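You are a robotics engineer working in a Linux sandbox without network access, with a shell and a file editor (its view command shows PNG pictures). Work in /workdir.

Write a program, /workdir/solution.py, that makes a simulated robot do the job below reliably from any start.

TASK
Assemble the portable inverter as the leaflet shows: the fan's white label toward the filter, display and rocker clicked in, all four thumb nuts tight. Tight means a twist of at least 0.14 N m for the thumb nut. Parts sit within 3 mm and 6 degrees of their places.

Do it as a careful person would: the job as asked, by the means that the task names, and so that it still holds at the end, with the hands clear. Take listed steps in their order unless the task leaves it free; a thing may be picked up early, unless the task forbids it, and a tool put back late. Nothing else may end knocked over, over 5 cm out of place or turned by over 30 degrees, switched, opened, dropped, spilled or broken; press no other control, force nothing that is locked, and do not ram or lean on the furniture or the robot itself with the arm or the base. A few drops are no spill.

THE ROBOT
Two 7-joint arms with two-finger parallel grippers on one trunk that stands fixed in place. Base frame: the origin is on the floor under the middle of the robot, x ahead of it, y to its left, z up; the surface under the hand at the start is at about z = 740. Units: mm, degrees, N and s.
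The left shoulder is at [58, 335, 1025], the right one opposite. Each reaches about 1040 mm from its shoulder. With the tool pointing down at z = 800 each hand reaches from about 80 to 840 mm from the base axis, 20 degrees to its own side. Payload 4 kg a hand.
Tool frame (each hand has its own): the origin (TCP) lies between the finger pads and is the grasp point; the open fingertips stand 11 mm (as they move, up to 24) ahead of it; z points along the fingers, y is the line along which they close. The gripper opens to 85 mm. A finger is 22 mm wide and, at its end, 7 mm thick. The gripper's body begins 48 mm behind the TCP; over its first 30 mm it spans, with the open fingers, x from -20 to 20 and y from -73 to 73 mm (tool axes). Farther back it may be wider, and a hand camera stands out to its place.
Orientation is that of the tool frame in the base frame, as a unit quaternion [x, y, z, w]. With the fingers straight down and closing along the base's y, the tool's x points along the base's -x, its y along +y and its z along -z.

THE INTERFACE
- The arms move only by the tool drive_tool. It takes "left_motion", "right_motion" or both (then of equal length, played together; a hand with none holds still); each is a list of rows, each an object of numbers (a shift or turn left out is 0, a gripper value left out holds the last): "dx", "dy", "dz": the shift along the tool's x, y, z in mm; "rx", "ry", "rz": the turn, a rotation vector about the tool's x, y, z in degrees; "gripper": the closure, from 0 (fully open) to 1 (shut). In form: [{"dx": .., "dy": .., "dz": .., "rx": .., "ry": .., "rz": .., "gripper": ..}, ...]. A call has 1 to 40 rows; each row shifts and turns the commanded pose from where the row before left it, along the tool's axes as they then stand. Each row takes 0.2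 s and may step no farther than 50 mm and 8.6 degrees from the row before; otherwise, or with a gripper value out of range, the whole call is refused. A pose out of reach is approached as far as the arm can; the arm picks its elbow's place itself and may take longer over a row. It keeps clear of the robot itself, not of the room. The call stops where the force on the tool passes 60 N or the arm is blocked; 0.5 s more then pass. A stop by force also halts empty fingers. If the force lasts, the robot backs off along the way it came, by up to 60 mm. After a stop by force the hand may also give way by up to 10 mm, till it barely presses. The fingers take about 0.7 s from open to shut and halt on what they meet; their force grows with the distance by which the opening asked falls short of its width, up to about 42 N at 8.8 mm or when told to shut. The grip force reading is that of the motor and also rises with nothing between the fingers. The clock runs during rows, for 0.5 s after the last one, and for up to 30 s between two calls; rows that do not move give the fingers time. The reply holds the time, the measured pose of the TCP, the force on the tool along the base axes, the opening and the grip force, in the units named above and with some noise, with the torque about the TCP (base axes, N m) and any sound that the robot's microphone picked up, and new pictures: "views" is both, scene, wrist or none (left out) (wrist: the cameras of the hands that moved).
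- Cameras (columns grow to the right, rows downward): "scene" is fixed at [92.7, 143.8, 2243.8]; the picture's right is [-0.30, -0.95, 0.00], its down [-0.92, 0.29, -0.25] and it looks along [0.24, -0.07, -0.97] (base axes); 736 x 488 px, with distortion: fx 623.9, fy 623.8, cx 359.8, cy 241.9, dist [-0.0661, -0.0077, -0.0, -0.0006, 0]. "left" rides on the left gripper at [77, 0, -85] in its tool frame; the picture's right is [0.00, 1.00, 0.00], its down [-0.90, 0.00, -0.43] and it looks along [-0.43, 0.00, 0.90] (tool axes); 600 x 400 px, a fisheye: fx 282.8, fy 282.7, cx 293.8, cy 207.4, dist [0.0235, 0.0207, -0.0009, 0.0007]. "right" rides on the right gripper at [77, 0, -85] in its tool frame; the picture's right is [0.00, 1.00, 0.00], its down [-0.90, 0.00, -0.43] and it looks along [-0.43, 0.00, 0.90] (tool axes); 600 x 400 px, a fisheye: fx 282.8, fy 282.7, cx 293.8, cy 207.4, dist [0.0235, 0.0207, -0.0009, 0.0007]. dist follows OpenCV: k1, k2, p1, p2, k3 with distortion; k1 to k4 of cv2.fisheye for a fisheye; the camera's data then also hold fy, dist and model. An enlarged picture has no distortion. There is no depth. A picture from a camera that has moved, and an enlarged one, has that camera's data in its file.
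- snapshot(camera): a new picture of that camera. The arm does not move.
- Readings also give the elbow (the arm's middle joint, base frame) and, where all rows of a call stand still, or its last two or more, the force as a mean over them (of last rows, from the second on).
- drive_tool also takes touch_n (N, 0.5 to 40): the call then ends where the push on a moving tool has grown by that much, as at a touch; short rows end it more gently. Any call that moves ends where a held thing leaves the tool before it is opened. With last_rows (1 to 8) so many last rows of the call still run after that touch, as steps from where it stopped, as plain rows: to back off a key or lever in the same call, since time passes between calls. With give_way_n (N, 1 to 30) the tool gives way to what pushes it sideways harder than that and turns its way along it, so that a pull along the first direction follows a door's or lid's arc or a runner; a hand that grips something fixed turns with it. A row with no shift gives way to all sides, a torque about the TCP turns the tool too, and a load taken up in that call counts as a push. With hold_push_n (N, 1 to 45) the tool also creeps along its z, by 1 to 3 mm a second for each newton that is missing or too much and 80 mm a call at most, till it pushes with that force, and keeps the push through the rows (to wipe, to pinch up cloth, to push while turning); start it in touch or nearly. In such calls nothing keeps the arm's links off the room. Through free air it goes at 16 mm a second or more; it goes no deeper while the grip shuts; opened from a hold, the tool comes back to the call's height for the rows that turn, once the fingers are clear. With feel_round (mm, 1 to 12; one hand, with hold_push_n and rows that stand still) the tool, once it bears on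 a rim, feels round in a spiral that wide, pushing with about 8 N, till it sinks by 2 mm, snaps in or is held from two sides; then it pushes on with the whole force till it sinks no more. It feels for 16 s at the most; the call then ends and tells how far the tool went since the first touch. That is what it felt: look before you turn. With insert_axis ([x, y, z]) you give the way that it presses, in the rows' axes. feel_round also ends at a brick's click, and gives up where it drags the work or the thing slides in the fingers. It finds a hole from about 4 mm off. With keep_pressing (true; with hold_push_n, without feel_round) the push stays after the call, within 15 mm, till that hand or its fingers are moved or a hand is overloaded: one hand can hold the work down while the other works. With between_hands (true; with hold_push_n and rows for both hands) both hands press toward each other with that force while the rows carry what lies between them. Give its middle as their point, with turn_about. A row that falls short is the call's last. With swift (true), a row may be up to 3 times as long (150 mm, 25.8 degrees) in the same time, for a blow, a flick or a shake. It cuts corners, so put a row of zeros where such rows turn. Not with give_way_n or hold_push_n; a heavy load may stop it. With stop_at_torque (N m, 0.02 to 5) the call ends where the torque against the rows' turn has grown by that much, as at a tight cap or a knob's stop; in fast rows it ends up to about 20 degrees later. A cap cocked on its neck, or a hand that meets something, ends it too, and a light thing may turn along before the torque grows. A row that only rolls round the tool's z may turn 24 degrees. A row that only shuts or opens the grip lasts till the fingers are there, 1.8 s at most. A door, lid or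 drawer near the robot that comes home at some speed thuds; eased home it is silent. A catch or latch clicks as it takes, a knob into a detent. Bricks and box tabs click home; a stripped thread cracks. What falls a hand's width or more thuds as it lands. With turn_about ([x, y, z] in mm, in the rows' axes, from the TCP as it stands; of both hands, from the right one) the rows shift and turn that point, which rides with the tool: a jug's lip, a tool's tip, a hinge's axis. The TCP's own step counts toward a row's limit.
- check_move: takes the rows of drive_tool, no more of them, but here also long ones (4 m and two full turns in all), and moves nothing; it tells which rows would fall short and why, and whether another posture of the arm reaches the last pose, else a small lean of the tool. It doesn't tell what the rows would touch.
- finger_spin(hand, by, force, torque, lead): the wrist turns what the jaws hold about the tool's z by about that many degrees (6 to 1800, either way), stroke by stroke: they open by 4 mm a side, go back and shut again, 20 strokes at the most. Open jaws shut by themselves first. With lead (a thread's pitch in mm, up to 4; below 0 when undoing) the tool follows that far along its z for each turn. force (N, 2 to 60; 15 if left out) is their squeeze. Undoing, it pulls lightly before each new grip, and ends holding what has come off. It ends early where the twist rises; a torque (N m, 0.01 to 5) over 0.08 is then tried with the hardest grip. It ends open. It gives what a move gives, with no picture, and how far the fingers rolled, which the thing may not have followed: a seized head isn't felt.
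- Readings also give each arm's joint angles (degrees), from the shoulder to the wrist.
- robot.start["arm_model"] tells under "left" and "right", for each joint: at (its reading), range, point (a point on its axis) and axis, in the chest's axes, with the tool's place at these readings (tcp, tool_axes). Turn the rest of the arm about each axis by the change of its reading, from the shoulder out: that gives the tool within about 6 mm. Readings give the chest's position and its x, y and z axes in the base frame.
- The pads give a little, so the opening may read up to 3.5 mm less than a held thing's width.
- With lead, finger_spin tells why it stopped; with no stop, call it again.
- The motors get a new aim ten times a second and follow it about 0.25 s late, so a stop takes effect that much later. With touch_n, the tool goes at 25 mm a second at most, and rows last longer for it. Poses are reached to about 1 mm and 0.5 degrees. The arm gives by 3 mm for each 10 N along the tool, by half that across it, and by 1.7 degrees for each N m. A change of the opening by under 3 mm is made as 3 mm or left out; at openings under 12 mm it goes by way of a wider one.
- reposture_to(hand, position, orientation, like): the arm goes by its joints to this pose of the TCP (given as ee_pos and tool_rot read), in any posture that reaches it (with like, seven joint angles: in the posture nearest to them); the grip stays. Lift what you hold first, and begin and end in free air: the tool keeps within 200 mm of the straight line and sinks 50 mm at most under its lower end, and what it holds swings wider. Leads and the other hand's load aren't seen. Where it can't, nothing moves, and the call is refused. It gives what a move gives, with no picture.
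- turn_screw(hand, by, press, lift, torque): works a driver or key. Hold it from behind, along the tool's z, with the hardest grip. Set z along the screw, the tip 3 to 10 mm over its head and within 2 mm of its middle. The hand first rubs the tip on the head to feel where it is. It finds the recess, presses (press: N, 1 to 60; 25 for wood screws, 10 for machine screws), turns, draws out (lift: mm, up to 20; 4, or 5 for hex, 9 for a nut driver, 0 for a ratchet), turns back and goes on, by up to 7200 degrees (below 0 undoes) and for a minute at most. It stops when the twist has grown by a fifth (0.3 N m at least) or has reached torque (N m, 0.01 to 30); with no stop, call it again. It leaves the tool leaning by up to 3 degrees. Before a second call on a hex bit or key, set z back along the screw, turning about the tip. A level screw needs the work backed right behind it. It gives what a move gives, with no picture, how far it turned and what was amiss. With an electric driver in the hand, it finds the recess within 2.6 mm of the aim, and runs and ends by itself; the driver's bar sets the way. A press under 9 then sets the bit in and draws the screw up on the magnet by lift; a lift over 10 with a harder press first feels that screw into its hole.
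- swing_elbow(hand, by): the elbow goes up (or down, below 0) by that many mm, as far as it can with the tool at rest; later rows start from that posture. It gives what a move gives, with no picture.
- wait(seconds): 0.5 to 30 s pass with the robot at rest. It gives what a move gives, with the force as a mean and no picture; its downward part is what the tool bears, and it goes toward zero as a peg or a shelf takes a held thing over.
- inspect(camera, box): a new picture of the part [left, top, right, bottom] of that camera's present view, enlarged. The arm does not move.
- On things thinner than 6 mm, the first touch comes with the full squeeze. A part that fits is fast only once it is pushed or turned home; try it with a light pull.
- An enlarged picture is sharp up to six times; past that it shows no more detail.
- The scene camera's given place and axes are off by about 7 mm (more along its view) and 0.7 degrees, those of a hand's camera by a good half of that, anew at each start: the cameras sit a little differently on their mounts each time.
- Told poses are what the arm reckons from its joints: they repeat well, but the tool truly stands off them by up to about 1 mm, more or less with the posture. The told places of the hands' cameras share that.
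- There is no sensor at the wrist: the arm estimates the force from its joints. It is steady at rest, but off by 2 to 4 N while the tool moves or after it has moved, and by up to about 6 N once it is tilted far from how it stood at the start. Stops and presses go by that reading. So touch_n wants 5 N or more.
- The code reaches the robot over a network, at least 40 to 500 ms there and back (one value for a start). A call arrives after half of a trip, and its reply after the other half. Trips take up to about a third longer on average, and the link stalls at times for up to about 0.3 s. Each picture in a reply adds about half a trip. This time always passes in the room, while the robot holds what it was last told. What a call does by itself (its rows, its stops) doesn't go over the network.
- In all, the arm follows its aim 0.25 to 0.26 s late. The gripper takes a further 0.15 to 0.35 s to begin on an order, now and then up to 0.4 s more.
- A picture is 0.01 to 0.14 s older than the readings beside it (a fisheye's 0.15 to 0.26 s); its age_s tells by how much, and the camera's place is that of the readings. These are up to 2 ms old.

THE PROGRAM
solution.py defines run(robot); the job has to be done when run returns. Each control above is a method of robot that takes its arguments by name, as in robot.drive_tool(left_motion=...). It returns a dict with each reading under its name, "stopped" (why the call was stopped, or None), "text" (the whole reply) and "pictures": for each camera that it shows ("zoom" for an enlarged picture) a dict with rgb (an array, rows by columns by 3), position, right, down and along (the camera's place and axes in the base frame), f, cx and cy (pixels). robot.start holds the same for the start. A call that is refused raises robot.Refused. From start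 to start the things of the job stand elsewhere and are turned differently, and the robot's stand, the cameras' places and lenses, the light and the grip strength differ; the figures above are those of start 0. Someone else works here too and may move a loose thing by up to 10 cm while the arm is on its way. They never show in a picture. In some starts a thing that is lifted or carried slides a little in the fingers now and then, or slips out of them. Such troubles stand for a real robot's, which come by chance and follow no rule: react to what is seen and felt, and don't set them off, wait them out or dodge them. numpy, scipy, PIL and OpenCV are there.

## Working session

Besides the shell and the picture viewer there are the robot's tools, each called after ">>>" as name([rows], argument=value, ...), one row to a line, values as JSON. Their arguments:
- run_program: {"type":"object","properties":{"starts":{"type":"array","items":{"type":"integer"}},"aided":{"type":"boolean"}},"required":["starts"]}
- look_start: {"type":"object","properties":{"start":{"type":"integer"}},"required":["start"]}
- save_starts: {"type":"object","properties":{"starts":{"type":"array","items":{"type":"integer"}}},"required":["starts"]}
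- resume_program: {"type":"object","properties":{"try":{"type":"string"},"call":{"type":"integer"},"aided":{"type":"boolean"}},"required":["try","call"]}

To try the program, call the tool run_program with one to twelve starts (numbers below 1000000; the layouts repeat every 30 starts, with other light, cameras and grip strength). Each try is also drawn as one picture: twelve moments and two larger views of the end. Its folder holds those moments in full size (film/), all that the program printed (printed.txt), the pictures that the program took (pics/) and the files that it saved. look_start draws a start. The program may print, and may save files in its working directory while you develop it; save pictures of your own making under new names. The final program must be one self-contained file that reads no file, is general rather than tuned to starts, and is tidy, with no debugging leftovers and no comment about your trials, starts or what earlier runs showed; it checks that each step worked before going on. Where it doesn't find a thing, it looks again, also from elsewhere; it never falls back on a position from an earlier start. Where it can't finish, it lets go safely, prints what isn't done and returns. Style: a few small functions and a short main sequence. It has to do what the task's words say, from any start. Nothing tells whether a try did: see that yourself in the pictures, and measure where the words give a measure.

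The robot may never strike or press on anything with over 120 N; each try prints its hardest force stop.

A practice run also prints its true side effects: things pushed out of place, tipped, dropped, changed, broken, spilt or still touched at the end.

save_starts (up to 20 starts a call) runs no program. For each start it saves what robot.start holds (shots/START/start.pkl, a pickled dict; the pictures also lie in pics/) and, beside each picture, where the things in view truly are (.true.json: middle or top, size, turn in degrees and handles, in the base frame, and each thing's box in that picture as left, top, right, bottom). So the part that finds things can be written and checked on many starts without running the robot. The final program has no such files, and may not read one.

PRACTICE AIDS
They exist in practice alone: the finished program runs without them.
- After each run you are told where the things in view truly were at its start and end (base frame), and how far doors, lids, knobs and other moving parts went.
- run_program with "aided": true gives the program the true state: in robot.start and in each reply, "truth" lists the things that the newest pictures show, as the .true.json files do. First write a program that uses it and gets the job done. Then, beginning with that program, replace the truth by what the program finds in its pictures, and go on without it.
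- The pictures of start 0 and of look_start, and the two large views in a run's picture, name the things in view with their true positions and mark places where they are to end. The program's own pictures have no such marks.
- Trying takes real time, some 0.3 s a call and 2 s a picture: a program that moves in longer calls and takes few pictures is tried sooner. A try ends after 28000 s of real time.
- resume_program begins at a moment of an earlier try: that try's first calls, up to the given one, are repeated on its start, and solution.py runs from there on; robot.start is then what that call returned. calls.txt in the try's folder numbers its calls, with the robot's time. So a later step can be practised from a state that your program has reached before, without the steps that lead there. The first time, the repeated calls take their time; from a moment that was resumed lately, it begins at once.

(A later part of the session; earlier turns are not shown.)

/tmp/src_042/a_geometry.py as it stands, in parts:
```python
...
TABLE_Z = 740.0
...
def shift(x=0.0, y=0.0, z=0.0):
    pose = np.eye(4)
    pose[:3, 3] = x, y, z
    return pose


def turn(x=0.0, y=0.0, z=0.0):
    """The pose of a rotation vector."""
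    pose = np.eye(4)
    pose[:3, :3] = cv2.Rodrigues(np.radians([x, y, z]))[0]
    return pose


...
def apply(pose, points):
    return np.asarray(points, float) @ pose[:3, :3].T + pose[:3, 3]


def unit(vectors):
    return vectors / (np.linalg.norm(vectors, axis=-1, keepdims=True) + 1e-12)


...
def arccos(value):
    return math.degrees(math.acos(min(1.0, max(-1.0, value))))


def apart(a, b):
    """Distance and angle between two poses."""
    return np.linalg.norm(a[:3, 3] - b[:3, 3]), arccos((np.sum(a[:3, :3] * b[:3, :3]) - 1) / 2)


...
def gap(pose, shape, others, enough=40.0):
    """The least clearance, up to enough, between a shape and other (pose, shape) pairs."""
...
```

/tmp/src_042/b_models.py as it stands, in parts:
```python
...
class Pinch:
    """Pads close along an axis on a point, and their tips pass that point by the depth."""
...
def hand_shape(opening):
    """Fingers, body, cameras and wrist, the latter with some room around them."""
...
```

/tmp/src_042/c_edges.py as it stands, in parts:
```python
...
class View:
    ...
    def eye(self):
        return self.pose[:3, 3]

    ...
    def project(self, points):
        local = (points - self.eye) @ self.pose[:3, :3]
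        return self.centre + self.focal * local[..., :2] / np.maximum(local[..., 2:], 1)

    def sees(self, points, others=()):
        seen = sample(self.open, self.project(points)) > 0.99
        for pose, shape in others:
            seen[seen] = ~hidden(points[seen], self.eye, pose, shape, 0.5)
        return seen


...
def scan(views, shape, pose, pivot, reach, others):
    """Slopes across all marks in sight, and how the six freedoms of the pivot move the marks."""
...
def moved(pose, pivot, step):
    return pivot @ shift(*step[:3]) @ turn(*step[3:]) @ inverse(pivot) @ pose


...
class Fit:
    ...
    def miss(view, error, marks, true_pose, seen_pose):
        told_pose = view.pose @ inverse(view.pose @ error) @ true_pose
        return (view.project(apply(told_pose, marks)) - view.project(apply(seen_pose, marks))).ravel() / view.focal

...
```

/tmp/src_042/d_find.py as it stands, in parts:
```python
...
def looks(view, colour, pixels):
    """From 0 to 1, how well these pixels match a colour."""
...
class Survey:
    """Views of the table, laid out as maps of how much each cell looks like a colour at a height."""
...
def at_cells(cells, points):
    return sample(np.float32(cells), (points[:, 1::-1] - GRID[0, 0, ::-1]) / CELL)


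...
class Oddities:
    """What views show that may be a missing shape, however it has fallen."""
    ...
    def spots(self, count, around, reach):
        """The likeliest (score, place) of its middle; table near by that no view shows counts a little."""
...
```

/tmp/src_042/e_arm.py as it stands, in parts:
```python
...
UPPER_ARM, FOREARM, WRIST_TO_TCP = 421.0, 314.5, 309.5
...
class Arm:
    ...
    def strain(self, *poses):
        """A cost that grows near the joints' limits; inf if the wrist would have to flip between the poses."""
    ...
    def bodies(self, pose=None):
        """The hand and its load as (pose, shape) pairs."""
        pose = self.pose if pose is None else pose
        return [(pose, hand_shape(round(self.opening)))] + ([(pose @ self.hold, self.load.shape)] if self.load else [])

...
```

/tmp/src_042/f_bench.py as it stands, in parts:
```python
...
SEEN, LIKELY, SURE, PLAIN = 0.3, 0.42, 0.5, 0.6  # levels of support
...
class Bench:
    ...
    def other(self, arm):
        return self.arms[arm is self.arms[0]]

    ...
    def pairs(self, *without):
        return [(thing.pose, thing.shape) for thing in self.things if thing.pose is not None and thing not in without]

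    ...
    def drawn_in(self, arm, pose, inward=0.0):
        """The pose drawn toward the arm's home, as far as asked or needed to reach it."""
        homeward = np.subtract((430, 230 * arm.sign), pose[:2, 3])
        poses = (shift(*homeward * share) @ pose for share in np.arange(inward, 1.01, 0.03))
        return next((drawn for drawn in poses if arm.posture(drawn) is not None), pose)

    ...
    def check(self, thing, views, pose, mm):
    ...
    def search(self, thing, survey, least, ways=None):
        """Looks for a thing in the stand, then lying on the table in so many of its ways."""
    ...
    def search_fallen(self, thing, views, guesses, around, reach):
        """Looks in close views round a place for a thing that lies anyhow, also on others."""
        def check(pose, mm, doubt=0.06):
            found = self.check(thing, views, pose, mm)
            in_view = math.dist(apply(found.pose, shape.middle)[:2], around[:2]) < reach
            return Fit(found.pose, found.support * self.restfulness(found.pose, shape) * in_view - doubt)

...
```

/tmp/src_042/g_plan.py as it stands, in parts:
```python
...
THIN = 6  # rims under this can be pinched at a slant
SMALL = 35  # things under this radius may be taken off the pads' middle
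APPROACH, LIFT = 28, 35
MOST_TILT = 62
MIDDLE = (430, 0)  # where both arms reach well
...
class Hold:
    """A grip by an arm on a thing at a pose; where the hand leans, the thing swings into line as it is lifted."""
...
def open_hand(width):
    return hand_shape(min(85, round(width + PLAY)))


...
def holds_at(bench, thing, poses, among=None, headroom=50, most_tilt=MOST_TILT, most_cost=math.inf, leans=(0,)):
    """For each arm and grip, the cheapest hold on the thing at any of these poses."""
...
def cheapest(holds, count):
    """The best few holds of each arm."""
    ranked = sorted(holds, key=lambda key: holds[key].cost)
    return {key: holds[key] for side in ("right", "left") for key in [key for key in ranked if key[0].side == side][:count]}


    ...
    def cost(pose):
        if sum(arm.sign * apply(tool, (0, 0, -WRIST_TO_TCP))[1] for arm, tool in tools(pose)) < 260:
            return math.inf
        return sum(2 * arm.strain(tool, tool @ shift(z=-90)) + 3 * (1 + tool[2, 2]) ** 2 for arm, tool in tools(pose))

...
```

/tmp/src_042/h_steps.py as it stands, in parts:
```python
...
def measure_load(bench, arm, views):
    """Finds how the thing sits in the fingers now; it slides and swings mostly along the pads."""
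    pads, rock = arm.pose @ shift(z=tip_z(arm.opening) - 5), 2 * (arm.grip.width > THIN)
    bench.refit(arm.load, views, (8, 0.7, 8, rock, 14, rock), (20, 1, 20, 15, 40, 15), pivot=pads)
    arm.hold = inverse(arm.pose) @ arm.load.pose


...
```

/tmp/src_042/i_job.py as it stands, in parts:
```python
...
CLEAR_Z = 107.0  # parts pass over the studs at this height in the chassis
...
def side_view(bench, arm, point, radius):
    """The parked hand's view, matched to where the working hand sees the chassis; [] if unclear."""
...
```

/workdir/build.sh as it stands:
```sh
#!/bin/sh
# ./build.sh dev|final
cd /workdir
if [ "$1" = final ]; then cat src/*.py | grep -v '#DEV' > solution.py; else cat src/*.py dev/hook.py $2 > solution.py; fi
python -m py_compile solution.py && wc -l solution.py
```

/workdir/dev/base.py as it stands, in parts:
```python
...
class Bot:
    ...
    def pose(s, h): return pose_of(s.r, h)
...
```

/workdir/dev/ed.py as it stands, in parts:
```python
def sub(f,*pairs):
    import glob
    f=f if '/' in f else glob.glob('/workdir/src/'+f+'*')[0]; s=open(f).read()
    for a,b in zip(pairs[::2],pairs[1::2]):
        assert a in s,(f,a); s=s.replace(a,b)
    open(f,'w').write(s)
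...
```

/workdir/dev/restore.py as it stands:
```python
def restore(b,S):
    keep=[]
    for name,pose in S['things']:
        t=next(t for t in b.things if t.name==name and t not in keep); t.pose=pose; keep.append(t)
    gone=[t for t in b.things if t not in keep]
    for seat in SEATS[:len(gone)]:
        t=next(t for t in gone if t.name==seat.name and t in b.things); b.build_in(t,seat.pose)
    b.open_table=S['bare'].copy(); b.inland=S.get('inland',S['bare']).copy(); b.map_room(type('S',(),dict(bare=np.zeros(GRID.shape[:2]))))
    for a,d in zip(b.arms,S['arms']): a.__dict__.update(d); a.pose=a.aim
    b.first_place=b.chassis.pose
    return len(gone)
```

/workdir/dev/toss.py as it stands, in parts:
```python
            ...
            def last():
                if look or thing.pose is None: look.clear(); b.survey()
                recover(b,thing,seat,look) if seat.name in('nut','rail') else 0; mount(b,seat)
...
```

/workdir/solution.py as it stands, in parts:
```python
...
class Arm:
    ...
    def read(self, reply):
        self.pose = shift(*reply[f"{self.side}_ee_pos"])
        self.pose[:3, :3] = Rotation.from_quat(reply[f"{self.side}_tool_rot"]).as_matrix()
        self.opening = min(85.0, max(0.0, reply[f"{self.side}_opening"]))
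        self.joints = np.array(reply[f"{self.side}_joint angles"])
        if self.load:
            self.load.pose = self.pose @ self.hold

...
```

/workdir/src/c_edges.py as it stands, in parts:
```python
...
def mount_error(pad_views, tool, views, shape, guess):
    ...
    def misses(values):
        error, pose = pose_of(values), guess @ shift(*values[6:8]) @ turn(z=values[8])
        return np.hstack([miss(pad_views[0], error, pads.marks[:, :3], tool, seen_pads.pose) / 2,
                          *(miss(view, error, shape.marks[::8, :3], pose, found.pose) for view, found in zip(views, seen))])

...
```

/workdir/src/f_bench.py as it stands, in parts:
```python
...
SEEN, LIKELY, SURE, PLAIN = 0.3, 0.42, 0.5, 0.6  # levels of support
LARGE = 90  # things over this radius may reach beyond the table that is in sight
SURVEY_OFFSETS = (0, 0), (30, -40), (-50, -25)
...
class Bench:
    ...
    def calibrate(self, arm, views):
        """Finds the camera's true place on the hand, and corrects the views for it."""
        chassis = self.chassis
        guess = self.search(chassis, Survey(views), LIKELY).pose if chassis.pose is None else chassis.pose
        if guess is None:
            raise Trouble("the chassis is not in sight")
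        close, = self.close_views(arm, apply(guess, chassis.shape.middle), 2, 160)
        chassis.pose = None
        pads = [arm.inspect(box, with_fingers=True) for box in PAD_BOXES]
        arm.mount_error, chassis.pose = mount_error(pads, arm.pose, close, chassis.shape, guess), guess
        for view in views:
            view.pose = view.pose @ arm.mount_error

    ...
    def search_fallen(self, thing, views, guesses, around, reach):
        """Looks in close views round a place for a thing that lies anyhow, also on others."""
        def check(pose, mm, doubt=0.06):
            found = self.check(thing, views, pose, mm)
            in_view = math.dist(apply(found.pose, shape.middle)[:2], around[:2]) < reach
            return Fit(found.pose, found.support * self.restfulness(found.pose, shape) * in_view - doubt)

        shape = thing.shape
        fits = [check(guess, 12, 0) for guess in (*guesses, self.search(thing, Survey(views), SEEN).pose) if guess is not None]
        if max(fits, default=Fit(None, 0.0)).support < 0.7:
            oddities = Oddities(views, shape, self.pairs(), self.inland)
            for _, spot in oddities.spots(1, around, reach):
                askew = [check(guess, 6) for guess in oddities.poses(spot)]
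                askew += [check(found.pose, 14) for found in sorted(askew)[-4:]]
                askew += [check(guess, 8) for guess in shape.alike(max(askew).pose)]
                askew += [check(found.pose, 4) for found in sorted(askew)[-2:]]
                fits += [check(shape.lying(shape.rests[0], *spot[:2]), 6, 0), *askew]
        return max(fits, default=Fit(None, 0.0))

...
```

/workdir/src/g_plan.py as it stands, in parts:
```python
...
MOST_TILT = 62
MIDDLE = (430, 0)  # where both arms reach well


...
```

```bash
cd /workdir && cat src/i_job.py
```

```text
# ---------------------------------------------------------------- the job

@dataclass
class Seat:
    name: str
    pose: np.ndarray  # in the chassis
    entry: float  # how far above its seat the part first meets something
    short: float = 0.0  # how far above its seat the part is let go
    clicks: bool = False
    most_tilt: float = MOST_TILT  # of the hand
    most_cost: float = math.inf  # of the grip

    def goals(self, chassis, shape):
        return [shift(z=self.short) @ chassis.pose @ self.pose @ symmetry for symmetry in shape.symmetries]

    @property
    def limits(self):
        return {"headroom": max(APPROACH, CLEAR_Z - self.pose[2, 3]), "most_tilt": self.most_tilt, "most_cost": self.most_cost}


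COVER_TOP = 84.0
CLEAR_Z = 107.0  # parts pass over the studs at this height in the chassis
UPRIGHT = {"most_tilt": 6, "most_cost": 0}
UPRIGHT_REACH = 710.0
SEATS = [Seat("rail", shift(-8.03, 39.15, FLOOR_Z), 14),
         Seat("rail", shift(-8.03, -39.15, FLOOR_Z) @ turn(z=180), 14),
         Seat("fan", shift(96.33, 0, FLOOR_Z), 14, most_tilt=20),
         Seat("filter", shift(112.4, 0, FLOOR_Z), 14, short=8.5, most_cost=9),
         Seat("board", shift(-8.03, 0, 13.5), 11),
         Seat("outlet", shift(-STUD_X, 0, FLOOR_Z), 77),
         Seat("louvre", shift(STUD_X, 0, FLOOR_Z), 77),
         Seat("cover", shift(0, 0, COVER_TOP - 77.44), 77),
         Seat("display", shift(-80.25, 0, COVER_TOP - 11.1), 12, clicks=True, **UPRIGHT),
         Seat("rocker", shift(80.2, 0, COVER_TOP - 11.1), 12, clicks=True, **UPRIGHT),
         *(Seat("nut", shift(a * STUD_X, b * STUD_Y, COVER_TOP), 9, short=4.5, **UPRIGHT)
           for a, b in ((1, 1), (-1, -1), (1, -1), (-1, 1)))]


def stud_reach(bench, pose):
    """How far the worst stud is from its nearer shoulder."""
    studs = apply(pose, [seat.pose[:3, 3] for seat in SEATS if seat.name == "nut"])
    return max(min(math.dist(stud[:2], arm.shoulder[:2]) for arm in bench.arms) for stud in studs)


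def draw_near(bench):
    """Slides the chassis nearer if an upright hand can't reach all studs, once there is room."""
    if stud_reach(bench, bench.chassis.pose) > UPRIGHT_REACH and not any(arm.load for arm in bench.arms):
        slide_chassis(bench, lambda goal: max(stud_reach(bench, goal) - UPRIGHT_REACH + 6, -9))


def clear_round(bench, cover, place):
    """Moves aside the small parts that would be hard to get at with the cover in place."""
    for thing in bench.things:
        if thing.shape.radius < SMALL and thing.pose is not None and gap(thing.pose, thing.shape, [(place, cover.shape)], 90) < 90:
            lying, cover.pose = cover.pose, place
            later = easiest(takes_of(bench, thing))
            cover.pose = lying
            take = easiest(takes_of(bench, thing))
            if take and (not later or later.cost > take.cost + 5):
                pick_up(bench, thing, take)
                set_aside(bench, take.arm)


def side_view(bench, arm, point, radius):
    """The parked hand's view, matched to where the working hand sees the chassis; [] if unclear."""
    view, chassis = bench.other(arm).view(point, radius), bench.chassis
    view.block(*arm.bodies()[0])
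    found = fit([view], chassis.shape, chassis.pose, flat(6, 1), bench.pairs(chassis))
    view.pose = chassis.pose @ inverse(found.pose) @ view.pose
    return [view] if found.support > 0.4 else []


def find_place(bench, arm, seat, place):
    """Carries the part over the chassis and measures where its place is."""
    chassis = bench.chassis
    aside = -170 * np.sign(chassis.pose[0, 1]) * (seat.name == "cover")  # the cover would hide the chassis
    bench.travel(arm, chassis.pose @ shift(y=aside) @ place @ inverse(arm.hold))
    bench.refit(chassis, [arm.view(chassis.centre, 150)], flat(10, 4))
    if seat.name == "nut":  # the cover has some play round the studs
        view = arm.view(apply(chassis.pose @ place, (0, 0, 4)), 20)
        stud = fit([view], stud_shape(), chassis.pose @ place, flat(2, 0), bench.pairs(chassis))
        if stud.support > 0.45:
            return inverse(chassis.pose) @ stud.pose
    return place


def hold_suits(bench, arm, seat, place):
    """Whether the part, which may have slid in the fingers, can be set in as it sits there."""
    slide, swing = apart(arm.hold, inverse(arm.grip.pose))
    if slide < 3 and swing < 4:
        return True
    goal = shift(z=seat.short) @ bench.chassis.pose @ place
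    return seat.most_cost > 0 and bool(holds_at(bench, arm.load, [goal], [(arm, grip_in(arm))], **seat.limits))


def line_up(bench, arm, seat, place):
    """Brings the held part to just over its place in the chassis, by sight; tells whether the hold suits."""
    thing, chassis = arm.load, bench.chassis
    for low in (False, True, True, True):
        view = arm.view(thing.centre, thing.shape.radius + 30)
        in_sight = visible_marks(view, chassis.shape, chassis.pose, bench.pairs(chassis)).sum()
        if low and in_sight > 60 and seat.name not in ("cover", "nut"):
            with contextlib.suppress(Trouble):
                bench.refit(chassis, [view], flat(1.5, 0))
        measure_load(bench, arm, [view, *side_view(bench, arm, (thing.centre + chassis.centre) / 2, 130)])
        if not hold_suits(bench, arm, seat, place):
            return False
        over = shift(z=seat.entry + 4) @ chassis.pose @ place
        off = np.abs(apply(over, thing.shape.corners) - apply(thing.pose, thing.shape.corners)).max()
        if not low:
            arm.move_to(shift(z=CLEAR_Z - place[2, 3]) @ chassis.pose @ place @ inverse(arm.hold), 12)
        arm.feel_to(over @ inverse(arm.hold), 5)
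        if off < 1:
            break
    return True


def work_in(bench, arm, seat, goal):
    """Feels round with a part that has caught, and pushes one that sticks; tells whether it went in straight."""
    thing, low_enough = arm.load, goal[2, 3] + (7.5 if seat.clicks else 2.2)
    if arm.pose[2, 3] < low_enough:
        return True
    for force, feeling in ((16, {}), (12, {"feel_round": 3}), (22, {})):
        entered = arm.pose[2, 3] < goal[2, 3] + seat.entry - seat.short - 2
        if arm.pose[2, 3] > low_enough and (entered or feeling):
            arm.push_down(force, **feeling)
    hold = arm.hold
    with contextlib.suppress(Trouble):
        measure_load(bench, arm, [arm.view(thing.centre, thing.shape.radius + 30), *side_view(bench, arm, thing.centre, 110)])
    if arm.pose[2, 3] > low_enough or arccos(thing.pose[2, :3] @ (goal @ hold)[2, :3]) > 7:
        return False
    arm.hold, thing.pose = hold, arm.pose @ hold
    return True


def lower(bench, arm, seat, place):
    """Lowers the held part into its place; tells whether it went in."""
    goal = shift(z=seat.short) @ bench.chassis.pose @ place @ inverse(arm.hold)
    entered = max(0.0, seat.entry - seat.short - 6)
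    for height, step in ((entered, 1.5), (min(entered, 10), 4), (-1, 1.5)):
        if arm.feel_to(shift(z=height) @ goal, step, touch=10):
            break
    went_in = work_in(bench, arm, seat, goal)
    if went_in and seat.clicks:
        arm.push_down(45)
    return went_in


def press(bench, arm, thing, seat, place):
    """Presses a part home from above, with the fingertips on its rim; returns the arm that did it."""
    seated = bench.chassis.pose @ place
    above = shift(z=APPROACH) @ seated
    holds = holds_at(bench, thing, [above], headroom=0, most_tilt=20, most_cost=6)
    if not holds:
        raise Trouble(f"no hand gets onto the {thing.name}")
    hold = min(holds.values(), key=lambda hold: 5 * hold.cost + sum(apart(above @ hold.grip.pose, hold.arm.pose)) / 40)
    opening, tool = max(0, round(hold.grip.width - 6.5)), above @ hold.grip.pose
    if hold.arm is not arm or apart(tool, arm.pose)[1] > 25:
        arm = hold.arm
        bench.park(bench.other(arm))
        bench.travel(arm, tool)
    arm.move_to(tool, 10)
    arm.open_to(opening)
    clearance = gap(tool, finger_shape(opening), [(thing.pose, thing.shape)])
    arm.move_to(shift(z=2 - clearance) @ tool, 3)
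    for force in (10, 45 if seat.clicks else 30):
        arm.push_down(force)
    if seat.clicks and not bench.clicks:
        arm.feel_to(shift(z=-5) @ arm.aim, 1, touch=10)
    thing.pose = shift(z=max(0, gap(arm.pose, finger_shape(opening), [(seated, thing.shape)]))) @ seated
    arm.move_to(tool, 6)
    return arm


def screw_down(arm, height):
    """Spins the held nut down from a height till the twist stops the hand twice running."""
    nut, arm.load, stops, rolled = arm.load, None, 0, 0
    for _ in range(7):
        reply = arm.call("finger_spin", hand=arm.side, by=1800, lead=PITCH, torque=TWIST)
        stops = stops + 1 if "torque asked" in (reply["stopped"] or "") else 0
        rolled += reply["fingers rolled"]
        if stops >= 2 and reply["fingers rolled"] < 20:
            nut.pose = shift(z=-min(height, PITCH * rolled / 360)) @ nut.pose
            return
    raise Trouble("the nut does not get tight")


def seat_error(bench, arm, thing, place):
    """Looks at a part that was let go; tells how far it is off its place sideways and upward."""
    seated = bench.chassis.pose @ place
    felt_home = thing.pose[2, 3] < seated[2, 3] + 1.2  # touch judges the last millimetres better than sight
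    arm.open_to(60)
    views = [arm.view(thing.centre, thing.shape.radius + 20), *side_view(bench, arm, thing.centre, 110)]
    bench.refit(thing, views, (3, 3, 3, 3, 3, 3), (4, 4, 12, 8, 8, 4), (10, 10, 12, 20, 20, 8))
    off = apply(thing.pose, thing.shape.corners) - apply(seated, thing.shape.corners)
    errors = np.array([np.linalg.norm(off.mean(0)[:2]), (off[:, 2].max() + off[:, 2].mean()) / 2])
    return errors - 2.2 * felt_home


def settle(bench, arm, seat, place):
    """Lets go of the part and presses it while it stands proud; tells whether it sits as it should."""
    thing = arm.load
    if seat.name == "nut":
        screw_down(arm, seat.short)
    let_go(arm)
    for presses in range(3):
        aside, proud = seat_error(bench, arm, thing, place)
        if aside < 2.5 and proud < 1.8 and (bench.clicks or not seat.clicks):
            return True
        if aside > 3 or proud > seat.entry - 2 or seat.name == "nut" or presses == 2:
            return False
        arm = press(bench, arm, thing, seat, place)


def mount(bench, seat):
    chassis = bench.chassis
    draw_near(bench)
    thing = min(bench.named(seat.name), key=lambda it: -1 if bench.holder(it) else math.inf if it.pose is None
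                else apart(it.pose, chassis.pose @ seat.pose)[0])
    if seat.name == "cover" and not bench.holder(thing):
        clear_round(bench, thing, chassis.pose @ seat.pose)
    for _ in range(4):
        give = fetch(bench, thing, seat.goals(chassis, thing.shape), **seat.limits)
        arm = give.arm
        bench.clicks.clear()
        place = find_place(bench, arm, seat, inverse(chassis.pose) @ shift(z=-seat.short) @ give.pose)
        if not line_up(bench, arm, seat, place):
            set_aside(bench, arm)
        elif (lower(bench, arm, seat, place) or not comes_free(bench, arm)) and settle(bench, arm, seat, place):
            bench.build_in(thing, seat.pose)
            return
    raise Trouble(f"the {seat.name} does not sit in its place")


def stand_clear(bench):
    """Takes the hands up and away from whatever they were at; a loose load stays in its hand."""
    for arm in sorted(bench.arms, key=lambda arm: bool(arm.load)):
        with contextlib.suppress(Trouble, arm.robot.Refused):
            stuck = arm.load is bench.chassis or arm.load and not comes_free(bench, arm)
            if stuck or not arm.load and gap(*arm.bodies()[0], bench.pairs()) < 15:
                let_go(arm)
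            bench.park(arm)


def persist(bench, step, tries=8):
    """Does a step; when it goes wrong, looks at everything anew and tries again."""
    for attempt in range(tries):
        try:
            if attempt or bench.first_place is None:
                bench.survey()
            step()
            return True
        except (Trouble, bench.arms[0].robot.Refused) as trouble:
            print(f"Trouble: {trouble}")
            stand_clear(bench)
    return False


def run(robot):
    bench, seats = Bench(robot), list(SEATS)
    while seats and persist(bench, lambda: mount(bench, seats[0])):
        seats.pop(0)
    for arm in bench.arms:
        if arm.load:
            persist(bench, lambda: arm.load and set_aside(bench, arm), tries=2)
    stand_clear(bench)
    print("Not done: " + ", ".join(seat.name for seat in seats) if seats else "The inverter is assembled.")
```

```bash
cd /workdir && ./build.sh final && python - <<'E'
import ast,re,collections
src=open('solution.py').read()
tree=ast.parse(src)
names=collections.Counter(re.findall(r'[A-Za-z_]\w*',src))
for n in ast.walk(tree):
    if isinstance(n,(ast.FunctionDef,ast.ClassDef)) and names[n.name]<2: print('unused def',n.name)
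    if isinstance(n,ast.Name) and isinstance(n.ctx,ast.Store) and names[n.id]<2: print('unused name',n.id,n.lineno)
    if isinstance(n,ast.Attribute) and isinstance(n.ctx,ast.Store) and names[n.attr]<2: print('unused attr',n.attr,n.lineno)
for f in ast.walk(tree):
    if isinstance(f,ast.FunctionDef):
        loads={n.id for n in ast.walk(f) if isinstance(n,ast.Name) and isinstance(n.ctx,ast.Load)}
        stores={n.id for n in ast.walk(f) if isinstance(n,ast.Name) and isinstance(n.ctx,ast.Store)}|{a.arg for a in f.args.args}
        for s in stores-loads-{'_','self'}: print('unused local',f.name,s)
for i,l in enumerate(src.split('\n'),1):
    if len(l)>125: print(i,len(l),l[:60])
E
python -m pyflakes solution.py 2>&1 | head; grep -n "print\|open(" solution.py; df -h /workdir | tail -1
```

```text
2195 solution.py
unused def run
unused def __gt__
377 130     shape.pinches = [Pinch((0, 0, 15), 1, 31.8, 2.3), Pinch(
605 129             change = np.linalg.solve(weighted @ gains + pull
1171 129         return math.inf if self.chassis.pose is None else ga
1372 127         fits = [check(guess, 12, 0) for guess in (*guesses, 
1385 127         was = None if thing.last is None else np.minimum(app
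1406 126                 best = max(best, self.search_fallen(thing, s
1548 126     above, parked = [bench.drawn_in(arm, shift(z=z) @ before
1549 134     if arm.strain(tool, before, above[0]) == math.inf or min
1561 126                    and arccos(-pose[2, :3] @ grip.pose[:3, :
1648 137     poses = [shift(x, y, 1010) @ turn(*spin) @ shift(*-thing
1845 134     for goal in sorted((goal for goal in goals if cost(goal)
1863 129     gaps = {other: clearance(other.pose, other.shape) for ot
1946 127         return {"headroom": max(APPROACH, CLEAR_Z - self.pos
1982 131         if thing.shape.radius < SMALL and thing.pose is not 
2057 126         measure_load(bench, arm, [arm.view(thing.centre, thi
python3.13: No module named pyflakes
850:def footprint(pairs, grown=0):
890:        self.vacant = self.inland & ~footprint(others)
1319:        taken, shape = footprint(self.pairs(thing)), thing.shape
1339:        self.open_table |= ndimage.binary_opening(bare, iterations=3) | footprint(lying, 12)
1601:    open_table = bench.open_table & ~footprint(bench.pairs(thing))
1608:        yield [pose for pose in poses if open_table[footprint([(pose, thing.shape)], 15)].all()]
2182:            print(f"Trouble: {trouble}")
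2195:    print("Not done: " + ", ".join(seat.name for seat in seats) if seats else "The inverter is assembled.")
/dev/vda        252G  8.0G   74G  10% /
```

```bash
cd /workdir && cp solution.py /tmp/sol_before_wrap.py && awk 'length>120 {print FILENAME": "$0}' src/*.py; cat dev/ed.py
```

```text
src/b_models.py:     shape.pinches = [Pinch((0, 0, 15), 1, 31.8, 2.3), Pinch((0, 0, 15), 0, 2 * bezel, 2.3), Pinch((0, 0, top / 2), 2, top, 5, 10)]
src/c_edges.py:         edges = cv2.Canny(dx.astype(np.int16), dy.astype(np.int16), 7 * self.grain, 12 * self.grain, L2gradient=True) > 0
src/c_edges.py:         slopes, gains = scan(views, shape, moved(pose, pivot, step), pivot @ shift(*step[:3]), int(2 * spread) + 2, others)
src/c_edges.py:             change = np.linalg.solve(weighted @ gains + pull + 0.3 * np.eye(len(loose)), weighted @ offsets - pull @ step[loose])
src/c_edges.py:                           *(miss(view, error, shape.marks[::8, :3], pose, found.pose) for view, found in zip(views, seen))])
src/d_find.py:     matches = [looks(view, "table", view.project(points[view.sees(points, [*others, (pose, shape)])])) for view in views]
src/d_find.py:     """Quarter-size maps: near 1 where the shape's colours show unexplained, near -1 where it can't be; and the depth."""
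src/e_arm.py:         lift = arccos(reach[2] / length) - arccos((UPPER_ARM ** 2 + length ** 2 - FOREARM ** 2) / (2 * UPPER_ARM * length))
src/f_bench.py:         return math.inf if self.chassis.pose is None else gap(thing.pose, thing.shape, [(self.chassis.pose, self.chassis.shape)])
src/f_bench.py:             spread = min((arccos(unit((eye - point)[:2]) @ unit((view.eye - point)[:2])) for view in earlier), default=180)
src/f_bench.py:             return np.abs(joints - arm.joints).max() + 2 * arccos(-pose[2, 2]) + 250 * blocked + 4 * max(0, 100 - spread)
src/f_bench.py:         strayed = thing.pose is None and thing.last is not None and math.dist(found.pose[:2, 3], thing.last[:2, 3]) > 250
src/f_bench.py:         offshore = thing.shape.radius < LARGE and at_cells(self.inland, apply(found.pose, [thing.shape.middle]))[0] < 0.5
src/f_bench.py:         faults = (-over_table - 1 - shape.radius / 50) / 10, (-over_things - 2) / 30, (min(over_table, over_things) - 3) / 10
src/f_bench.py:         fits = [check(guess, 12, 0) for guess in (*guesses, self.search(thing, Survey(views), SEEN).pose) if guess is not None]
src/f_bench.py:         """Where to look next for a missing thing: where it was, where it seems to be, or where views show something odd."""
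src/f_bench.py:         was = None if thing.last is None else np.minimum(apply(thing.last, thing.shape.middle), (np.inf, np.inf, TABLE_Z + 40))
src/f_bench.py:         worths = [worth * 0.25 ** sum(math.dist(spot, other) < 30 for other in thing.sought_at) for worth, spot in hints]
src/f_bench.py:                 best = max(best, self.search_fallen(thing, sharp, (guess.pose, thing.last, best.pose), spot, radius / 2 + 35))
src/g_plan.py:     above, parked = [bench.drawn_in(arm, shift(z=z) @ before) for z in (110, 170)], (bench.other(arm).parking, hand_shape(85))
src/g_plan.py:     if arm.strain(tool, before, above[0]) == math.inf or min(gap(pose, hand_shape(85), [parked, *bench.room]) for pose in above) < 10:
src/g_plan.py:         options = [Hold(arm, grip, pose, lean) for pose in poses for lean in leans if (abs(lean) <= 8 or grip.width < THIN)
src/g_plan.py:                    and arccos(-pose[2, :3] @ grip.pose[:3, :3] @ turn(x=lean)[:3, 2]) <= most_tilt and grip.cost <= most_cost]
src/g_plan.py:     return {key: holds[key] for side in ("right", "left") for key in [key for key in ranked if key[0].side == side][:count]}
src/g_plan.py:     takes = cheapest({key: take for key, take in takes.items() if arccos(-rest[2] @ take.grip.pose[:, 2]) <= MOST_TILT}, 16)
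src/g_plan.py:     poses = [shift(x, y, 1010) @ turn(*spin) @ shift(*-thing.shape.middle) for x, y in ((430, 0), (520, 0), (480, 70)) for spin in turns]
src/g_plan.py:                for back, hand in ((0, hand_shape(one.grip.width)), *((z, open_hand(one.grip.width)) for z in (0, 20, 50)),
src/h_steps.py:     if gap(thing.pose @ give.grip.pose, open_hand(give.width), giver.bodies()[:1]) < 1 or apart(thing.pose, meeting)[1] > 30:
src/h_steps.py:             for hold in holds_at(bench, thing, [shift(z=4) @ pose for pose in poses], [(arm, grip)], most_tilt=80).values():
src/h_steps.py:     for goal in sorted((goal for goal in goals if cost(goal) < 0), key=lambda goal: cost(goal) + sum(apart(goal, chassis.pose)) / 10):
src/h_steps.py:     gaps = {other: clearance(other.pose, other.shape) for other in bench.things if other is not thing and other.pose is not None}
src/i_job.py:         return {"headroom": max(APPROACH, CLEAR_Z - self.pose[2, 3]), "most_tilt": self.most_tilt, "most_cost": self.most_cost}
src/i_job.py:         if thing.shape.radius < SMALL and thing.pose is not None and gap(thing.pose, thing.shape, [(place, cover.shape)], 90) < 90:
src/i_job.py:         measure_load(bench, arm, [arm.view(thing.centre, thing.shape.radius + 30), *side_view(bench, arm, thing.centre, 110)])
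def sub(f,*pairs):
    import glob
    f=f if '/' in f else glob.glob('/workdir/src/'+f+'*')[0]; s=open(f).read()
    for a,b in zip(pairs[::2],pairs[1::2]):
        assert a in s,(f,a); s=s.replace(a,b)
    open(f,'w').write(s)
def cut(f,a,b,new):
    import glob
    f=f if '/' in f else glob.glob('/workdir/src/'+f+'*')[0]; s=open(f).read()
    i=s.index(a); j=s.index(b,i+1) if b else len(s); open(f,'w').write(s[:i]+new+s[j:])
```

```bash
cd /workdir && cat > /tmp/wrap.py <<'E'
import sys; sys.path.insert(0,'dev')
from ed import *
sub('b','''Pinch((0, 0, 15), 0, 2 * bezel, 2.3), Pinch((0, 0, top / 2)''','''Pinch((0, 0, 15), 0, 2 * bezel, 2.3),
                     Pinch((0, 0, top / 2)''')
sub('c','''        edges = cv2.Canny(dx.astype(np.int16), dy.astype(np.int16), 7''','''        edges = cv2.Canny(np.int16(dx), np.int16(dy), 7''',
'''        slopes, gains = scan(views, shape, moved(pose, pivot, step), pivot @ shift(*step[:3]), int(2 * spread) + 2, others)''',
'''        reach = int(2 * spread) + 2
        slopes, gains = scan(views, shape, moved(pose, pivot, step), pivot @ shift(*step[:3]), reach, others)''',
'''0.3 * np.eye(len(loose)), weighted @ offsets''','''0.3 * np.eye(len(loose)),
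                                     weighted @ offsets''',
'''        return np.hstack([miss(pad_views[0], error, pads.marks[:, :3], tool, seen_pads.pose) / 2,
                          *(miss(view, error, shape.marks[::8, :3], pose, found.pose) for view, found in zip(views, seen))])''',
'''        far = [miss(view, error, shape.marks[::8, :3], pose, found.pose) for view, found in zip(views, seen)]
        return np.hstack([miss(pad_views[0], error, pads.marks[:, :3], tool, seen_pads.pose) / 2, *far])''')
sub('d','''    matches = [looks(view, "table", view.project(points[view.sees(points, [*others, (pose, shape)])])) for view in views]''',
'''    matches = [looks(view, "table", view.project(points[view.sees(points, [*others, (pose, shape)])]))
               for view in views]''',
'''"""Quarter-size maps: near 1 where the shape's colours show unexplained, near -1 where it can't be; and the depth."""''',
'''"""Quarter-size maps: from 1 where the shape's colours show unexplained to -1 where it can't be; and depth."""''')
sub('e','''        lift = arccos(reach[2] / length) - arccos((UPPER_ARM ** 2 + length ** 2 - FOREARM ** 2) / (2 * UPPER_ARM * length))''',
'''        off_line = arccos((UPPER_ARM ** 2 + length ** 2 - FOREARM ** 2) / (2 * UPPER_ARM * length))
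        lift = arccos(reach[2] / length) - off_line''')
sub('f','''        return math.inf if self.chassis.pose is None else gap(thing.pose, thing.shape, [(self.chassis.pose, self.chassis.shape)])''',
'''        chassis = self.chassis
        return math.inf if chassis.pose is None else gap(thing.pose, thing.shape, [(chassis.pose, chassis.shape)])''',
'''            spread = min((arccos(unit((eye - point)[:2]) @ unit((view.eye - point)[:2])) for view in earlier), default=180)
            return np.abs(joints - arm.joints).max() + 2 * arccos(-pose[2, 2]) + 250 * blocked + 4 * max(0, 100 - spread)''',
'''            spreads = [arccos(unit((eye - point)[:2]) @ unit((view.eye - point)[:2])) for view in earlier]
            sameness = 100 - min([100, *spreads])
            return np.abs(joints - arm.joints).max() + 2 * arccos(-pose[2, 2]) + 250 * blocked + 4 * sameness''',
'''        strayed = thing.pose is None and thing.last is not None and math.dist(found.pose[:2, 3], thing.last[:2, 3]) > 250
        offshore = thing.shape.radius < LARGE and at_cells(self.inland, apply(found.pose, [thing.shape.middle]))[0] < 0.5''',
'''        lost, middle = thing.pose is None and thing.last is not None, apply(found.pose, [thing.shape.middle])
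        strayed = lost and math.dist(found.pose[:2, 3], thing.last[:2, 3]) > 250
        offshore = thing.shape.radius < LARGE and at_cells(self.inland, middle)[0] < 0.5''',
'''        faults = (-over_table - 1 - shape.radius / 50) / 10, (-over_things - 2) / 30, (min(over_table, over_things) - 3) / 10
        return max(0.0, 1 - max(0.0, *faults))''',
'''        sunk = max((-over_table - 1 - shape.radius / 50) / 10, (-over_things - 2) / 30)
        floating = (min(over_table, over_things) - 3) / 10
        return max(0.0, 1 - max(0.0, sunk, floating))''',
'''        shape = thing.shape
        fits = [check(guess, 12, 0) for guess in (*guesses, self.search(thing, Survey(views), SEEN).pose) if guess is not None]''',
'''        shape, lying = thing.shape, self.search(thing, Survey(views), SEEN).pose
        fits = [check(guess, 12, 0) for guess in (*guesses, lying) if guess is not None]''',
'''"""Where to look next for a missing thing: where it was, where it seems to be, or where views show something odd."""
        was = None if thing.last is None else np.minimum(apply(thing.last, thing.shape.middle), (np.inf, np.inf, TABLE_Z + 40))
        oddities = Oddities(views, thing.shape, self.pairs(), self.inland)
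        hints = [*oddities.spots(12, MIDDLE, 2000)] if was is None else [(PLAIN, was), *oddities.spots(12, was, 300)]
''','''"""Where to look next for a missing thing: where it was, where it seems to be, or where something looks odd."""
        oddities = Oddities(views, thing.shape, self.pairs(), self.inland)
        if thing.last is None:
            hints = [*oddities.spots(12, MIDDLE, 2000)]
        else:
            was = np.minimum(apply(thing.last, thing.shape.middle), (np.inf, np.inf, TABLE_Z + 40))
            hints = [(PLAIN, was), *oddities.spots(12, was, 300)]
''',
'''for other in thing.sought_at) for worth, spot in hints]''','''for other in thing.sought_at)
                  for worth, spot in hints]''',
'''                best = max(best, self.search_fallen(thing, sharp, (guess.pose, thing.last, best.pose), spot, radius / 2 + 35))''',
'''                guesses = guess.pose, thing.last, best.pose
                best = max(best, self.search_fallen(thing, sharp, guesses, spot, radius / 2 + 35))''',
'''LARGE = 90  #''','''MIDDLE = (430, 0)  # where both arms reach well
LARGE = 90  #''')
sub('g','''MIDDLE = (430, 0)  # where both arms reach well
''','',
'''    above, parked = [bench.drawn_in(arm, shift(z=z) @ before) for z in (110, 170)], (bench.other(arm).parking, hand_shape(85))
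    if arm.strain(tool, before, above[0]) == math.inf or min(gap(pose, hand_shape(85), [parked, *bench.room]) for pose in above) < 10:''',
'''    above = [bench.drawn_in(arm, shift(z=z) @ before) for z in (110, 170)]
    tall = [(bench.other(arm).parking, hand_shape(85)), *bench.room]
    if arm.strain(tool, before, above[0]) == math.inf or min(gap(pose, hand_shape(85), tall) for pose in above) < 10:''',
'''        options = [Hold(arm, grip, pose, lean) for pose in poses for lean in leans if (abs(lean) <= 8 or grip.width < THIN)
                   and arccos(-pose[2, :3] @ grip.pose[:3, :3] @ turn(x=lean)[:3, 2]) <= most_tilt and grip.cost <= most_cost]''',
'''        options = [Hold(arm, grip, pose, lean) for pose in poses for lean in leans
                   if grip.cost <= most_cost and (abs(lean) <= 8 or grip.width < THIN)
                   and arccos(-pose[2, :3] @ grip.pose[:3, :3] @ turn(x=lean)[:3, 2]) <= most_tilt]''',
'''for side in ("right", "left") for key in [key''','''for side in ("right", "left")
            for key in [key''',
'''    takes = cheapest({key: take for key, take in takes.items() if arccos(-rest[2] @ take.grip.pose[:, 2]) <= MOST_TILT}, 16)''',
'''    from_above = {key: take for key, take in takes.items() if arccos(-rest[2] @ take.grip.pose[:, 2]) <= MOST_TILT}
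    takes = cheapest(from_above, 16)''',
'''shift(*-thing.shape.middle) for x, y in ((430, 0)''','''shift(*-thing.shape.middle)
             for x, y in ((430, 0)''',
'''               for back, hand in ((0, hand_shape(one.grip.width)), *((z, open_hand(one.grip.width)) for z in (0, 20, 50)),
                                  (90, hand_shape(85)), (130, hand_shape(85))))''',
'''               for back, hand in ((0, hand_shape(one.grip.width)), (90, hand_shape(85)), (130, hand_shape(85)),
                                  *((z, open_hand(one.grip.width)) for z in (0, 20, 50))))''')
sub('h','''    if gap(thing.pose @ give.grip.pose, open_hand(give.width), giver.bodies()[:1]) < 1 or apart(thing.pose, meeting)[1] > 30:''',
'''    between_hands = gap(thing.pose @ give.grip.pose, open_hand(give.width), giver.bodies()[:1])
    if between_hands < 1 or apart(thing.pose, meeting)[1] > 30:''',
'''            for hold in holds_at(bench, thing, [shift(z=4) @ pose for pose in poses], [(arm, grip)], most_tilt=80).values():''',
'''            just_over = [shift(z=4) @ pose for pose in poses]
            for hold in holds_at(bench, thing, just_over, [(arm, grip)], most_tilt=80).values():''',
'''    for goal in sorted((goal for goal in goals if cost(goal) < 0), key=lambda goal: cost(goal) + sum(apart(goal, chassis.pose)) / 10):
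        if gap(goal,''','''    for goal in sorted(goals, key=lambda goal: cost(goal) + sum(apart(goal, chassis.pose)) / 10):
        if cost(goal) < 0 and gap(goal,''',
'''for other in bench.things if other is not thing and other.pose is not None}''','''for other in bench.things
            if other is not thing and other.pose is not None}''')
sub('i','''        return {"headroom": max(APPROACH, CLEAR_Z - self.pose[2, 3]), "most_tilt"''','''        headroom = max(APPROACH, CLEAR_Z - self.pose[2, 3])
        return {"headroom": headroom, "most_tilt"''',
'''    for thing in bench.things:
        if thing.shape.radius < SMALL and thing.pose is not None and gap(''','''    for thing in (thing for thing in bench.things if thing.shape.radius < SMALL):
        if thing.pose is not None and gap(''',
'''    with contextlib.suppress(Trouble):
        measure_load(bench, arm, [arm.view(thing.centre, thing.shape.radius + 30), *side_view(bench, arm, thing.centre, 110)])''',
'''    with contextlib.suppress(Trouble):
        view = arm.view(thing.centre, thing.shape.radius + 30)
        measure_load(bench, arm, [view, *side_view(bench, arm, thing.centre, 110)])''')
E
python /tmp/wrap.py && awk 'length>120 {print FILENAME": "$0}' src/*.py; ./build.sh final; cat dev/hook.py | head -120
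```

```text
2219 solution.py


# ======================= DEV HOOKS
import sys, os, time, pickle, traceback, re
np.set_printoptions(precision=2, suppress=True, linewidth=200)
def V6(T): return np.r_[T[:3,3], rotation_of(T)]
class Dev: n=0; t=0; bench=None; k=0; truth={}; close=[]; drawn={}
class Spy:
    def __init__(s, robot): s.r=robot; s.start=robot.start; s.Refused=robot.Refused
    def __getattr__(s, name):
        def call(**k):
            r=getattr(s.r,name)(**k); Dev.n+=1; Dev.t=r.get('time_s',Dev.t)
            h=k.get('hand') or ('left' if 'left_motion' in k else 'right' if 'right_motion' in k else None)
            extra=' | '.join(l for l in r['text'].split('\n') if l and not re.match(r'(time_s|left_|right_|chest|\w+ joints allow)',l))
            if 'heard' in r['text']: print('HEARD',repr(r.get('heard')),[x for x in r if not x.startswith(('left','right'))])
            if h:
                rows=k.get(h+'_motion'); o={a:b for a,b in k.items() if not a.endswith('motion') and a not in('hand','position','orientation','like')}
                print(f"  #{Dev.n} t={Dev.t} {name[:6]} {h[0]} {len(rows) if rows else ''} {o or ''} p={r[h+'_ee_pos']} F={r[h+'_contact_force']} op={r[h+'_opening']}/{r[h+'_grasp_force']}", np.round(r[h+'_joint angles']).astype(int) if name[0] in 'rf' else '', 'STOP '+r['stopped'] if r['stopped'] else '', extra[:300])
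            elif name=='wait' and 'sound' in r['text']: print('  wait',extra[:200])
            return r
        return call
def overlay(view,items,g=0.7,others=()):
    im=np.ascontiguousarray((255*(view.image[...,::-1]/255)**g).astype('u1'))
    for k,(pose,shape) in enumerate(items):
        P,W=marks_from(view,shape,pose); s=visible_marks(view,shape,pose,others)
        a=view.project(P[s]); t=unit(view.project(P[s]+0.1*W[s])-a)
        for u,v in zip(a,t): cv2.line(im,tuple(((u-2.5*v)*16).astype(int)),tuple(((u+2.5*v)*16).astype(int)),[(0,0,255),(0,255,0),(255,0,255),(0,255,255)][k%4],1,cv2.LINE_AA,4)
    return np.ascontiguousarray(im[::-1,::-1])
def wrap(owner,name):
    def deco(f):
        if owner is None: old=globals()[name]; globals()[name]=lambda *a,**k:f(old,*a,**k)
        else: old=getattr(owner,name); setattr(owner,name,lambda *a,**k:f(old,*a,**k))
    return deco
@wrap(Arm,'inspect')
def _(old,arm,*a,**k):
    v=old(arm,*a,**k); v.n=Dev.n
    with open('views.pkl','ab') as f: pickle.dump(dict(n=Dev.n,side=arm.side,pose=v.pose,f=v.focal,c=v.centre,tint=v.table_tint,tool=arm.pose,opening=arm.opening,err=arm.mount_error,box=a[0]),f)
    return v
@wrap(None,'fit')
def _(old,views,shape,pose,spans,others=(),pivot=None):
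    f=old(views,shape,pose,spans,others,pivot); who=sys._getframe(2).f_code.co_name
    if who not in('recognise','mount_error','<listcomp>'):
        name=next((t.name for t in Dev.bench.things if t.shape is shape),'?'); m=shift(*shape.middle)
        print(f"  FIT {who} {name} v{[v.n for v in views]} s={f.support:.2f} c={likeness(views,shape,f.pose,others):.2f} n={[int(visible_marks(v,shape,f.pose,others).sum()) for v in views]} d={V6(inverse(pose@m)@f.pose@m)}")
        for v in views: 
            if f.support>Dev.drawn.get((v.n,name),-1): Dev.drawn[v.n,name]=f.support; cv2.imwrite(f'ov/{v.n:03d}_{name}.jpg',overlay(v,[(f.pose,shape)],others=others))
        with open('fits.pkl','ab') as o: pickle.dump(dict(name=name,views=[(v.n,v.pose,np.packbits(v.open>0)) for v in views],pose=pose,spans=spans,who=who,pivot=pivot,found=f.pose,others=[(p,s.boxes) for p,s in others]),o)
    return f
@wrap(Bench,'check')
def _(old,b,thing,views,pose,*a):
    f=old(b,thing,views,pose,*a); print(f"   check {thing.name} {apply(f.pose,thing.shape.middle).round()} {f.support:.2f}"); return f
@wrap(Bench,'hunt')
def _(old,b,thing,views):
    print('HUNT',thing.name,Dev.n); pickle.dump(state(b),open(f'hunt_{Dev.n}.pkl','wb')); p=old(b,thing,views); print('HUNTED',thing.name,None if p is None else (apply(p,thing.shape.middle).round(),p[2,:3])); 
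    for v in Dev.close: cv2.imwrite(f'ov/{v.n:03d}_hunt.jpg',overlay(v,[] if p is None else [(p,thing.shape)]))
    Dev.close.clear(); return p
@wrap(Bench,'close_views')
def _(old,b,arm,point,*a):
    print('CLOSE',arm.side,point,Dev.n); v=old(b,arm,point,*a); Dev.close+=v[-1]*int(arm.mount_error[:3,3].any()); return v
@wrap(None,'mount_error')
def _(old,*a):
    try: e=old(*a); print('MOUNT',V6(e)); return e
    finally: print('MOUNTINFO',getattr(mount_error,'info',None))
@wrap(Bench,'__init__')
def _(old,b,robot): old(b,robot); Dev.bench=b
@wrap(Bench,'identify')
def _(old,b,views):
    old(b,views)
    print('SURVEY',Dev.n,'wall',b.wall_y,[(t.name,None if t.pose is None else t.centre.round().astype(int).tolist()) for t in b.things])
    for v in views: cv2.imwrite(f'ov/{v.n:03d}_survey.jpg',overlay(v,b.pairs()))
def state(b):
    return dict(things=[(t.name,t.pose) for t in b.things],bare=b.open_table,inland=b.inland,wall=b.wall_y,room=b.room[0][1].boxes,arms=[dict(mount_error=a.mount_error,table_tint=a.table_tint,parking=a.parking,aim=a.aim,mount=a.mount,joints=a.joints,lens={k:a.lens[k] for k in('f','cx','cy')}) for a in b.arms])
@wrap(None,'mount')
def _(old,b,seat):
    i=[s is seat for s in SEATS].index(True)
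    print(f'== STEP {i} {seat.name} call={Dev.n} t={Dev.t} real={time.time()-Dev.t0:.0f} cpu={time.process_time():.0f}')
    pickle.dump(state(b),open(f'state_{Dev.n}.pkl','wb')); return old(b,seat)
@wrap(None,'fetch')
def _(old,b,thing,*a,**k):
    pickle.dump(state(b),open(f'fetch_{Dev.n}.pkl','wb')); return old(b,thing,*a,**k)
@wrap(None,'pick_up')
def _(old,b,thing,take):
    T=thing.pose@take.tool
    print(f'TAKE {thing.name} {take.arm.side} w={take.grip.width} tilt={arccos(-T[2,2]):.0f} cost={take.cost:.1f} lean={take.lean} grip={V6(take.grip.pose)}'); return old(b,thing,take)
@wrap(None,'seat_error')
def _(old,b,arm,thing,place):
    e=old(b,arm,thing,place); print(f'ERROR {thing.name} {e[0]:.2f} {e[1]:.2f}'); return e
@wrap(None,'lower')
def _(old,b,arm,seat,place):
    ok=old(b,arm,seat,place); print(f'HEIGHT {seat.name} {ok}',V6(inverse(b.chassis.pose@place)@arm.load.pose),'hold',V6(arm.grip.pose@arm.hold)); return ok
@wrap(None,'stand_clear')
def _(old,b):
    if sys.exc_info()[0]: print('WHERE',' > '.join(f.name for f in traceback.extract_tb(sys.exc_info()[2]) if f.name not in('_','<lambda>')))
    return old(b)
@wrap(None,'run')
def _(old,robot):
    out=sys.stdout; sys.stdout=open('log.txt','w',buffering=1); os.makedirs('ov',exist_ok=True); Dev.t0=time.time(); cv2.setNumThreads(1)
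    try: old(Spy(robot))
    except Exception: traceback.print_exc(file=sys.stdout); print(traceback.format_exc()[-60:],file=out)
    print(f'== END call={Dev.n} t={Dev.t} real={time.time()-Dev.t0:.0f} cpu={time.process_time():.0f}')
@wrap(None,'comes_free')
def _(old,b,arm):
    n=Dev.n; r=old(b,arm)
    if Dev.n>n: print('GOT free' if r else 'GOT STUCK',arm.load.name)
    return r
```

```bash
cd /workdir && rm -rf /tmp/src_043 && cp -r src /tmp/src_043 && export OMP_NUM_THREADS=1 OPENBLAS_NUM_THREADS=1 && cat dev/plan.sh && cat dev/lib.py | head -30 && timeout 550 python dev/t_survey2.py /tmp/a.png runs/042_start361 2>&1 | tail -8
```

```text
cd /workdir; export OMP_NUM_THREADS=1 OPENBLAS_NUM_THREADS=1; (python dev/t_plan.py '?[0-4]' > /tmp/p1 2>&1 & python dev/t_plan.py '?[5-9]' > /tmp/p2 2>&1; wait)
cat /tmp/p1 /tmp/p2 | python -c "
import sys,re
s=sys.stdin.read(); s=re.sub(r'( +!! \w+ unreachable row[^\n]*\n)+',' UNREACH',s)
s=re.sub(r'  [a-z]+ \[[lr] w\d+ t(0|15) e\d+ > t(0|15) e\d+ j-?\d+\](?=  |The)','',s); s=re.sub(r' [je]-?\d+','',s)
s=re.sub(r'(nut|display|rocker) \[\w w\d+ t\d+ > t\d+\] \[\w w\d+ t(0|15) > t(0|15)\]',lambda m:m[1][0].upper()+'R',s); print(re.sub(' +',' ',s).replace('The inverter is assembled.',' OK'))" | cut -c1-300
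import sys,glob,pickle,time,os,json
sys.path.insert(0,'/workdir/dev')
exec(compile(''.join(open(f).read() for f in sorted(glob.glob('/workdir/src/*.py'))),'/workdir/solution.py','exec'))
from mont import mont
from reach import truth
np.set_printoptions(precision=2,suppress=True,linewidth=200)
def P6(x): return shift(*x[:3])@turn(*x[3:])
def V6(T): return np.r_[T[:3,3],rotation_of(T)]
def overlay(view,items,g=0.7,others=()):
    im=np.ascontiguousarray((255*(view.image[...,::-1]/255)**g).astype('u1'))
    for k,(pose,shape) in enumerate(items):
        P,W=marks_from(view,shape,pose); s=visible_marks(view,shape,pose,others)
        a=view.project(P[s]); t=unit(view.project(P[s]+0.1*W[s])-a)
        for u,v in zip(a,t): cv2.line(im,tuple(((u-2.5*v)*16).astype(int)),tuple(((u+2.5*v)*16).astype(int)),[(0,0,255),(0,255,0),(255,0,255),(0,255,255)][k%4],1,cv2.LINE_AA,4)
    return np.ascontiguousarray(im[::-1,::-1])
NAMES={'inverter chassis':'chassis','board rail':'rail','tested circuit board':'board','case fan':'fan','air filter':'filter','louvred end plate':'louvre','outlet end plate':'outlet','inverter cover':'cover','thumb nut':'nut','display module':'display','power rocker':'rocker','plate stand':'stand'}
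from shots import start as shot_start
def unpickle(f):
    f=open(f,'rb'); out=[]
    while True:
        try: out.append(pickle.load(f))
        except EOFError: return out
def rundir(r): return glob.glob(f'/workdir/runs/{r}')[0]
def load_views(r,want=None):
    d=rundir(r); M=unpickle(d+'/views.pkl'); F=sorted(glob.glob(d+'/pics/*zoom.png'),key=lambda f:int(os.path.basename(f).split('_')[0])); V={}
    tint={m['side']:m['tint'] for m in M if m['tint'] is not None}; err={m['side']:m['err'] for m in M}
    st=glob.glob(d+'/state_*.pkl')
    if st:
        for h,a in zip(('right','left'),pickle.load(open(st[0],'rb'))['arms']): tint[h]=a['table_tint']; err[h]=a['mount_error']
    for m,f in zip(M,F[-len(M):]):
Traceback (most recent call last):
  File "/workdir/dev/t_survey2.py", line 5, in <module>
    V=list(load_views(r,lambda m:m['box']==WIDE_BOX and m['n']<=35).values())
           ~~~~~~~~~~^^^^^^^^^^^^^^^^^^^^^^^^^^^^^^^^^^^^^^^^^^^^^^
  File "<string>", line 25, in load_views
  File "<string>", line 23, in rundir
IndexError: list index out of range
```

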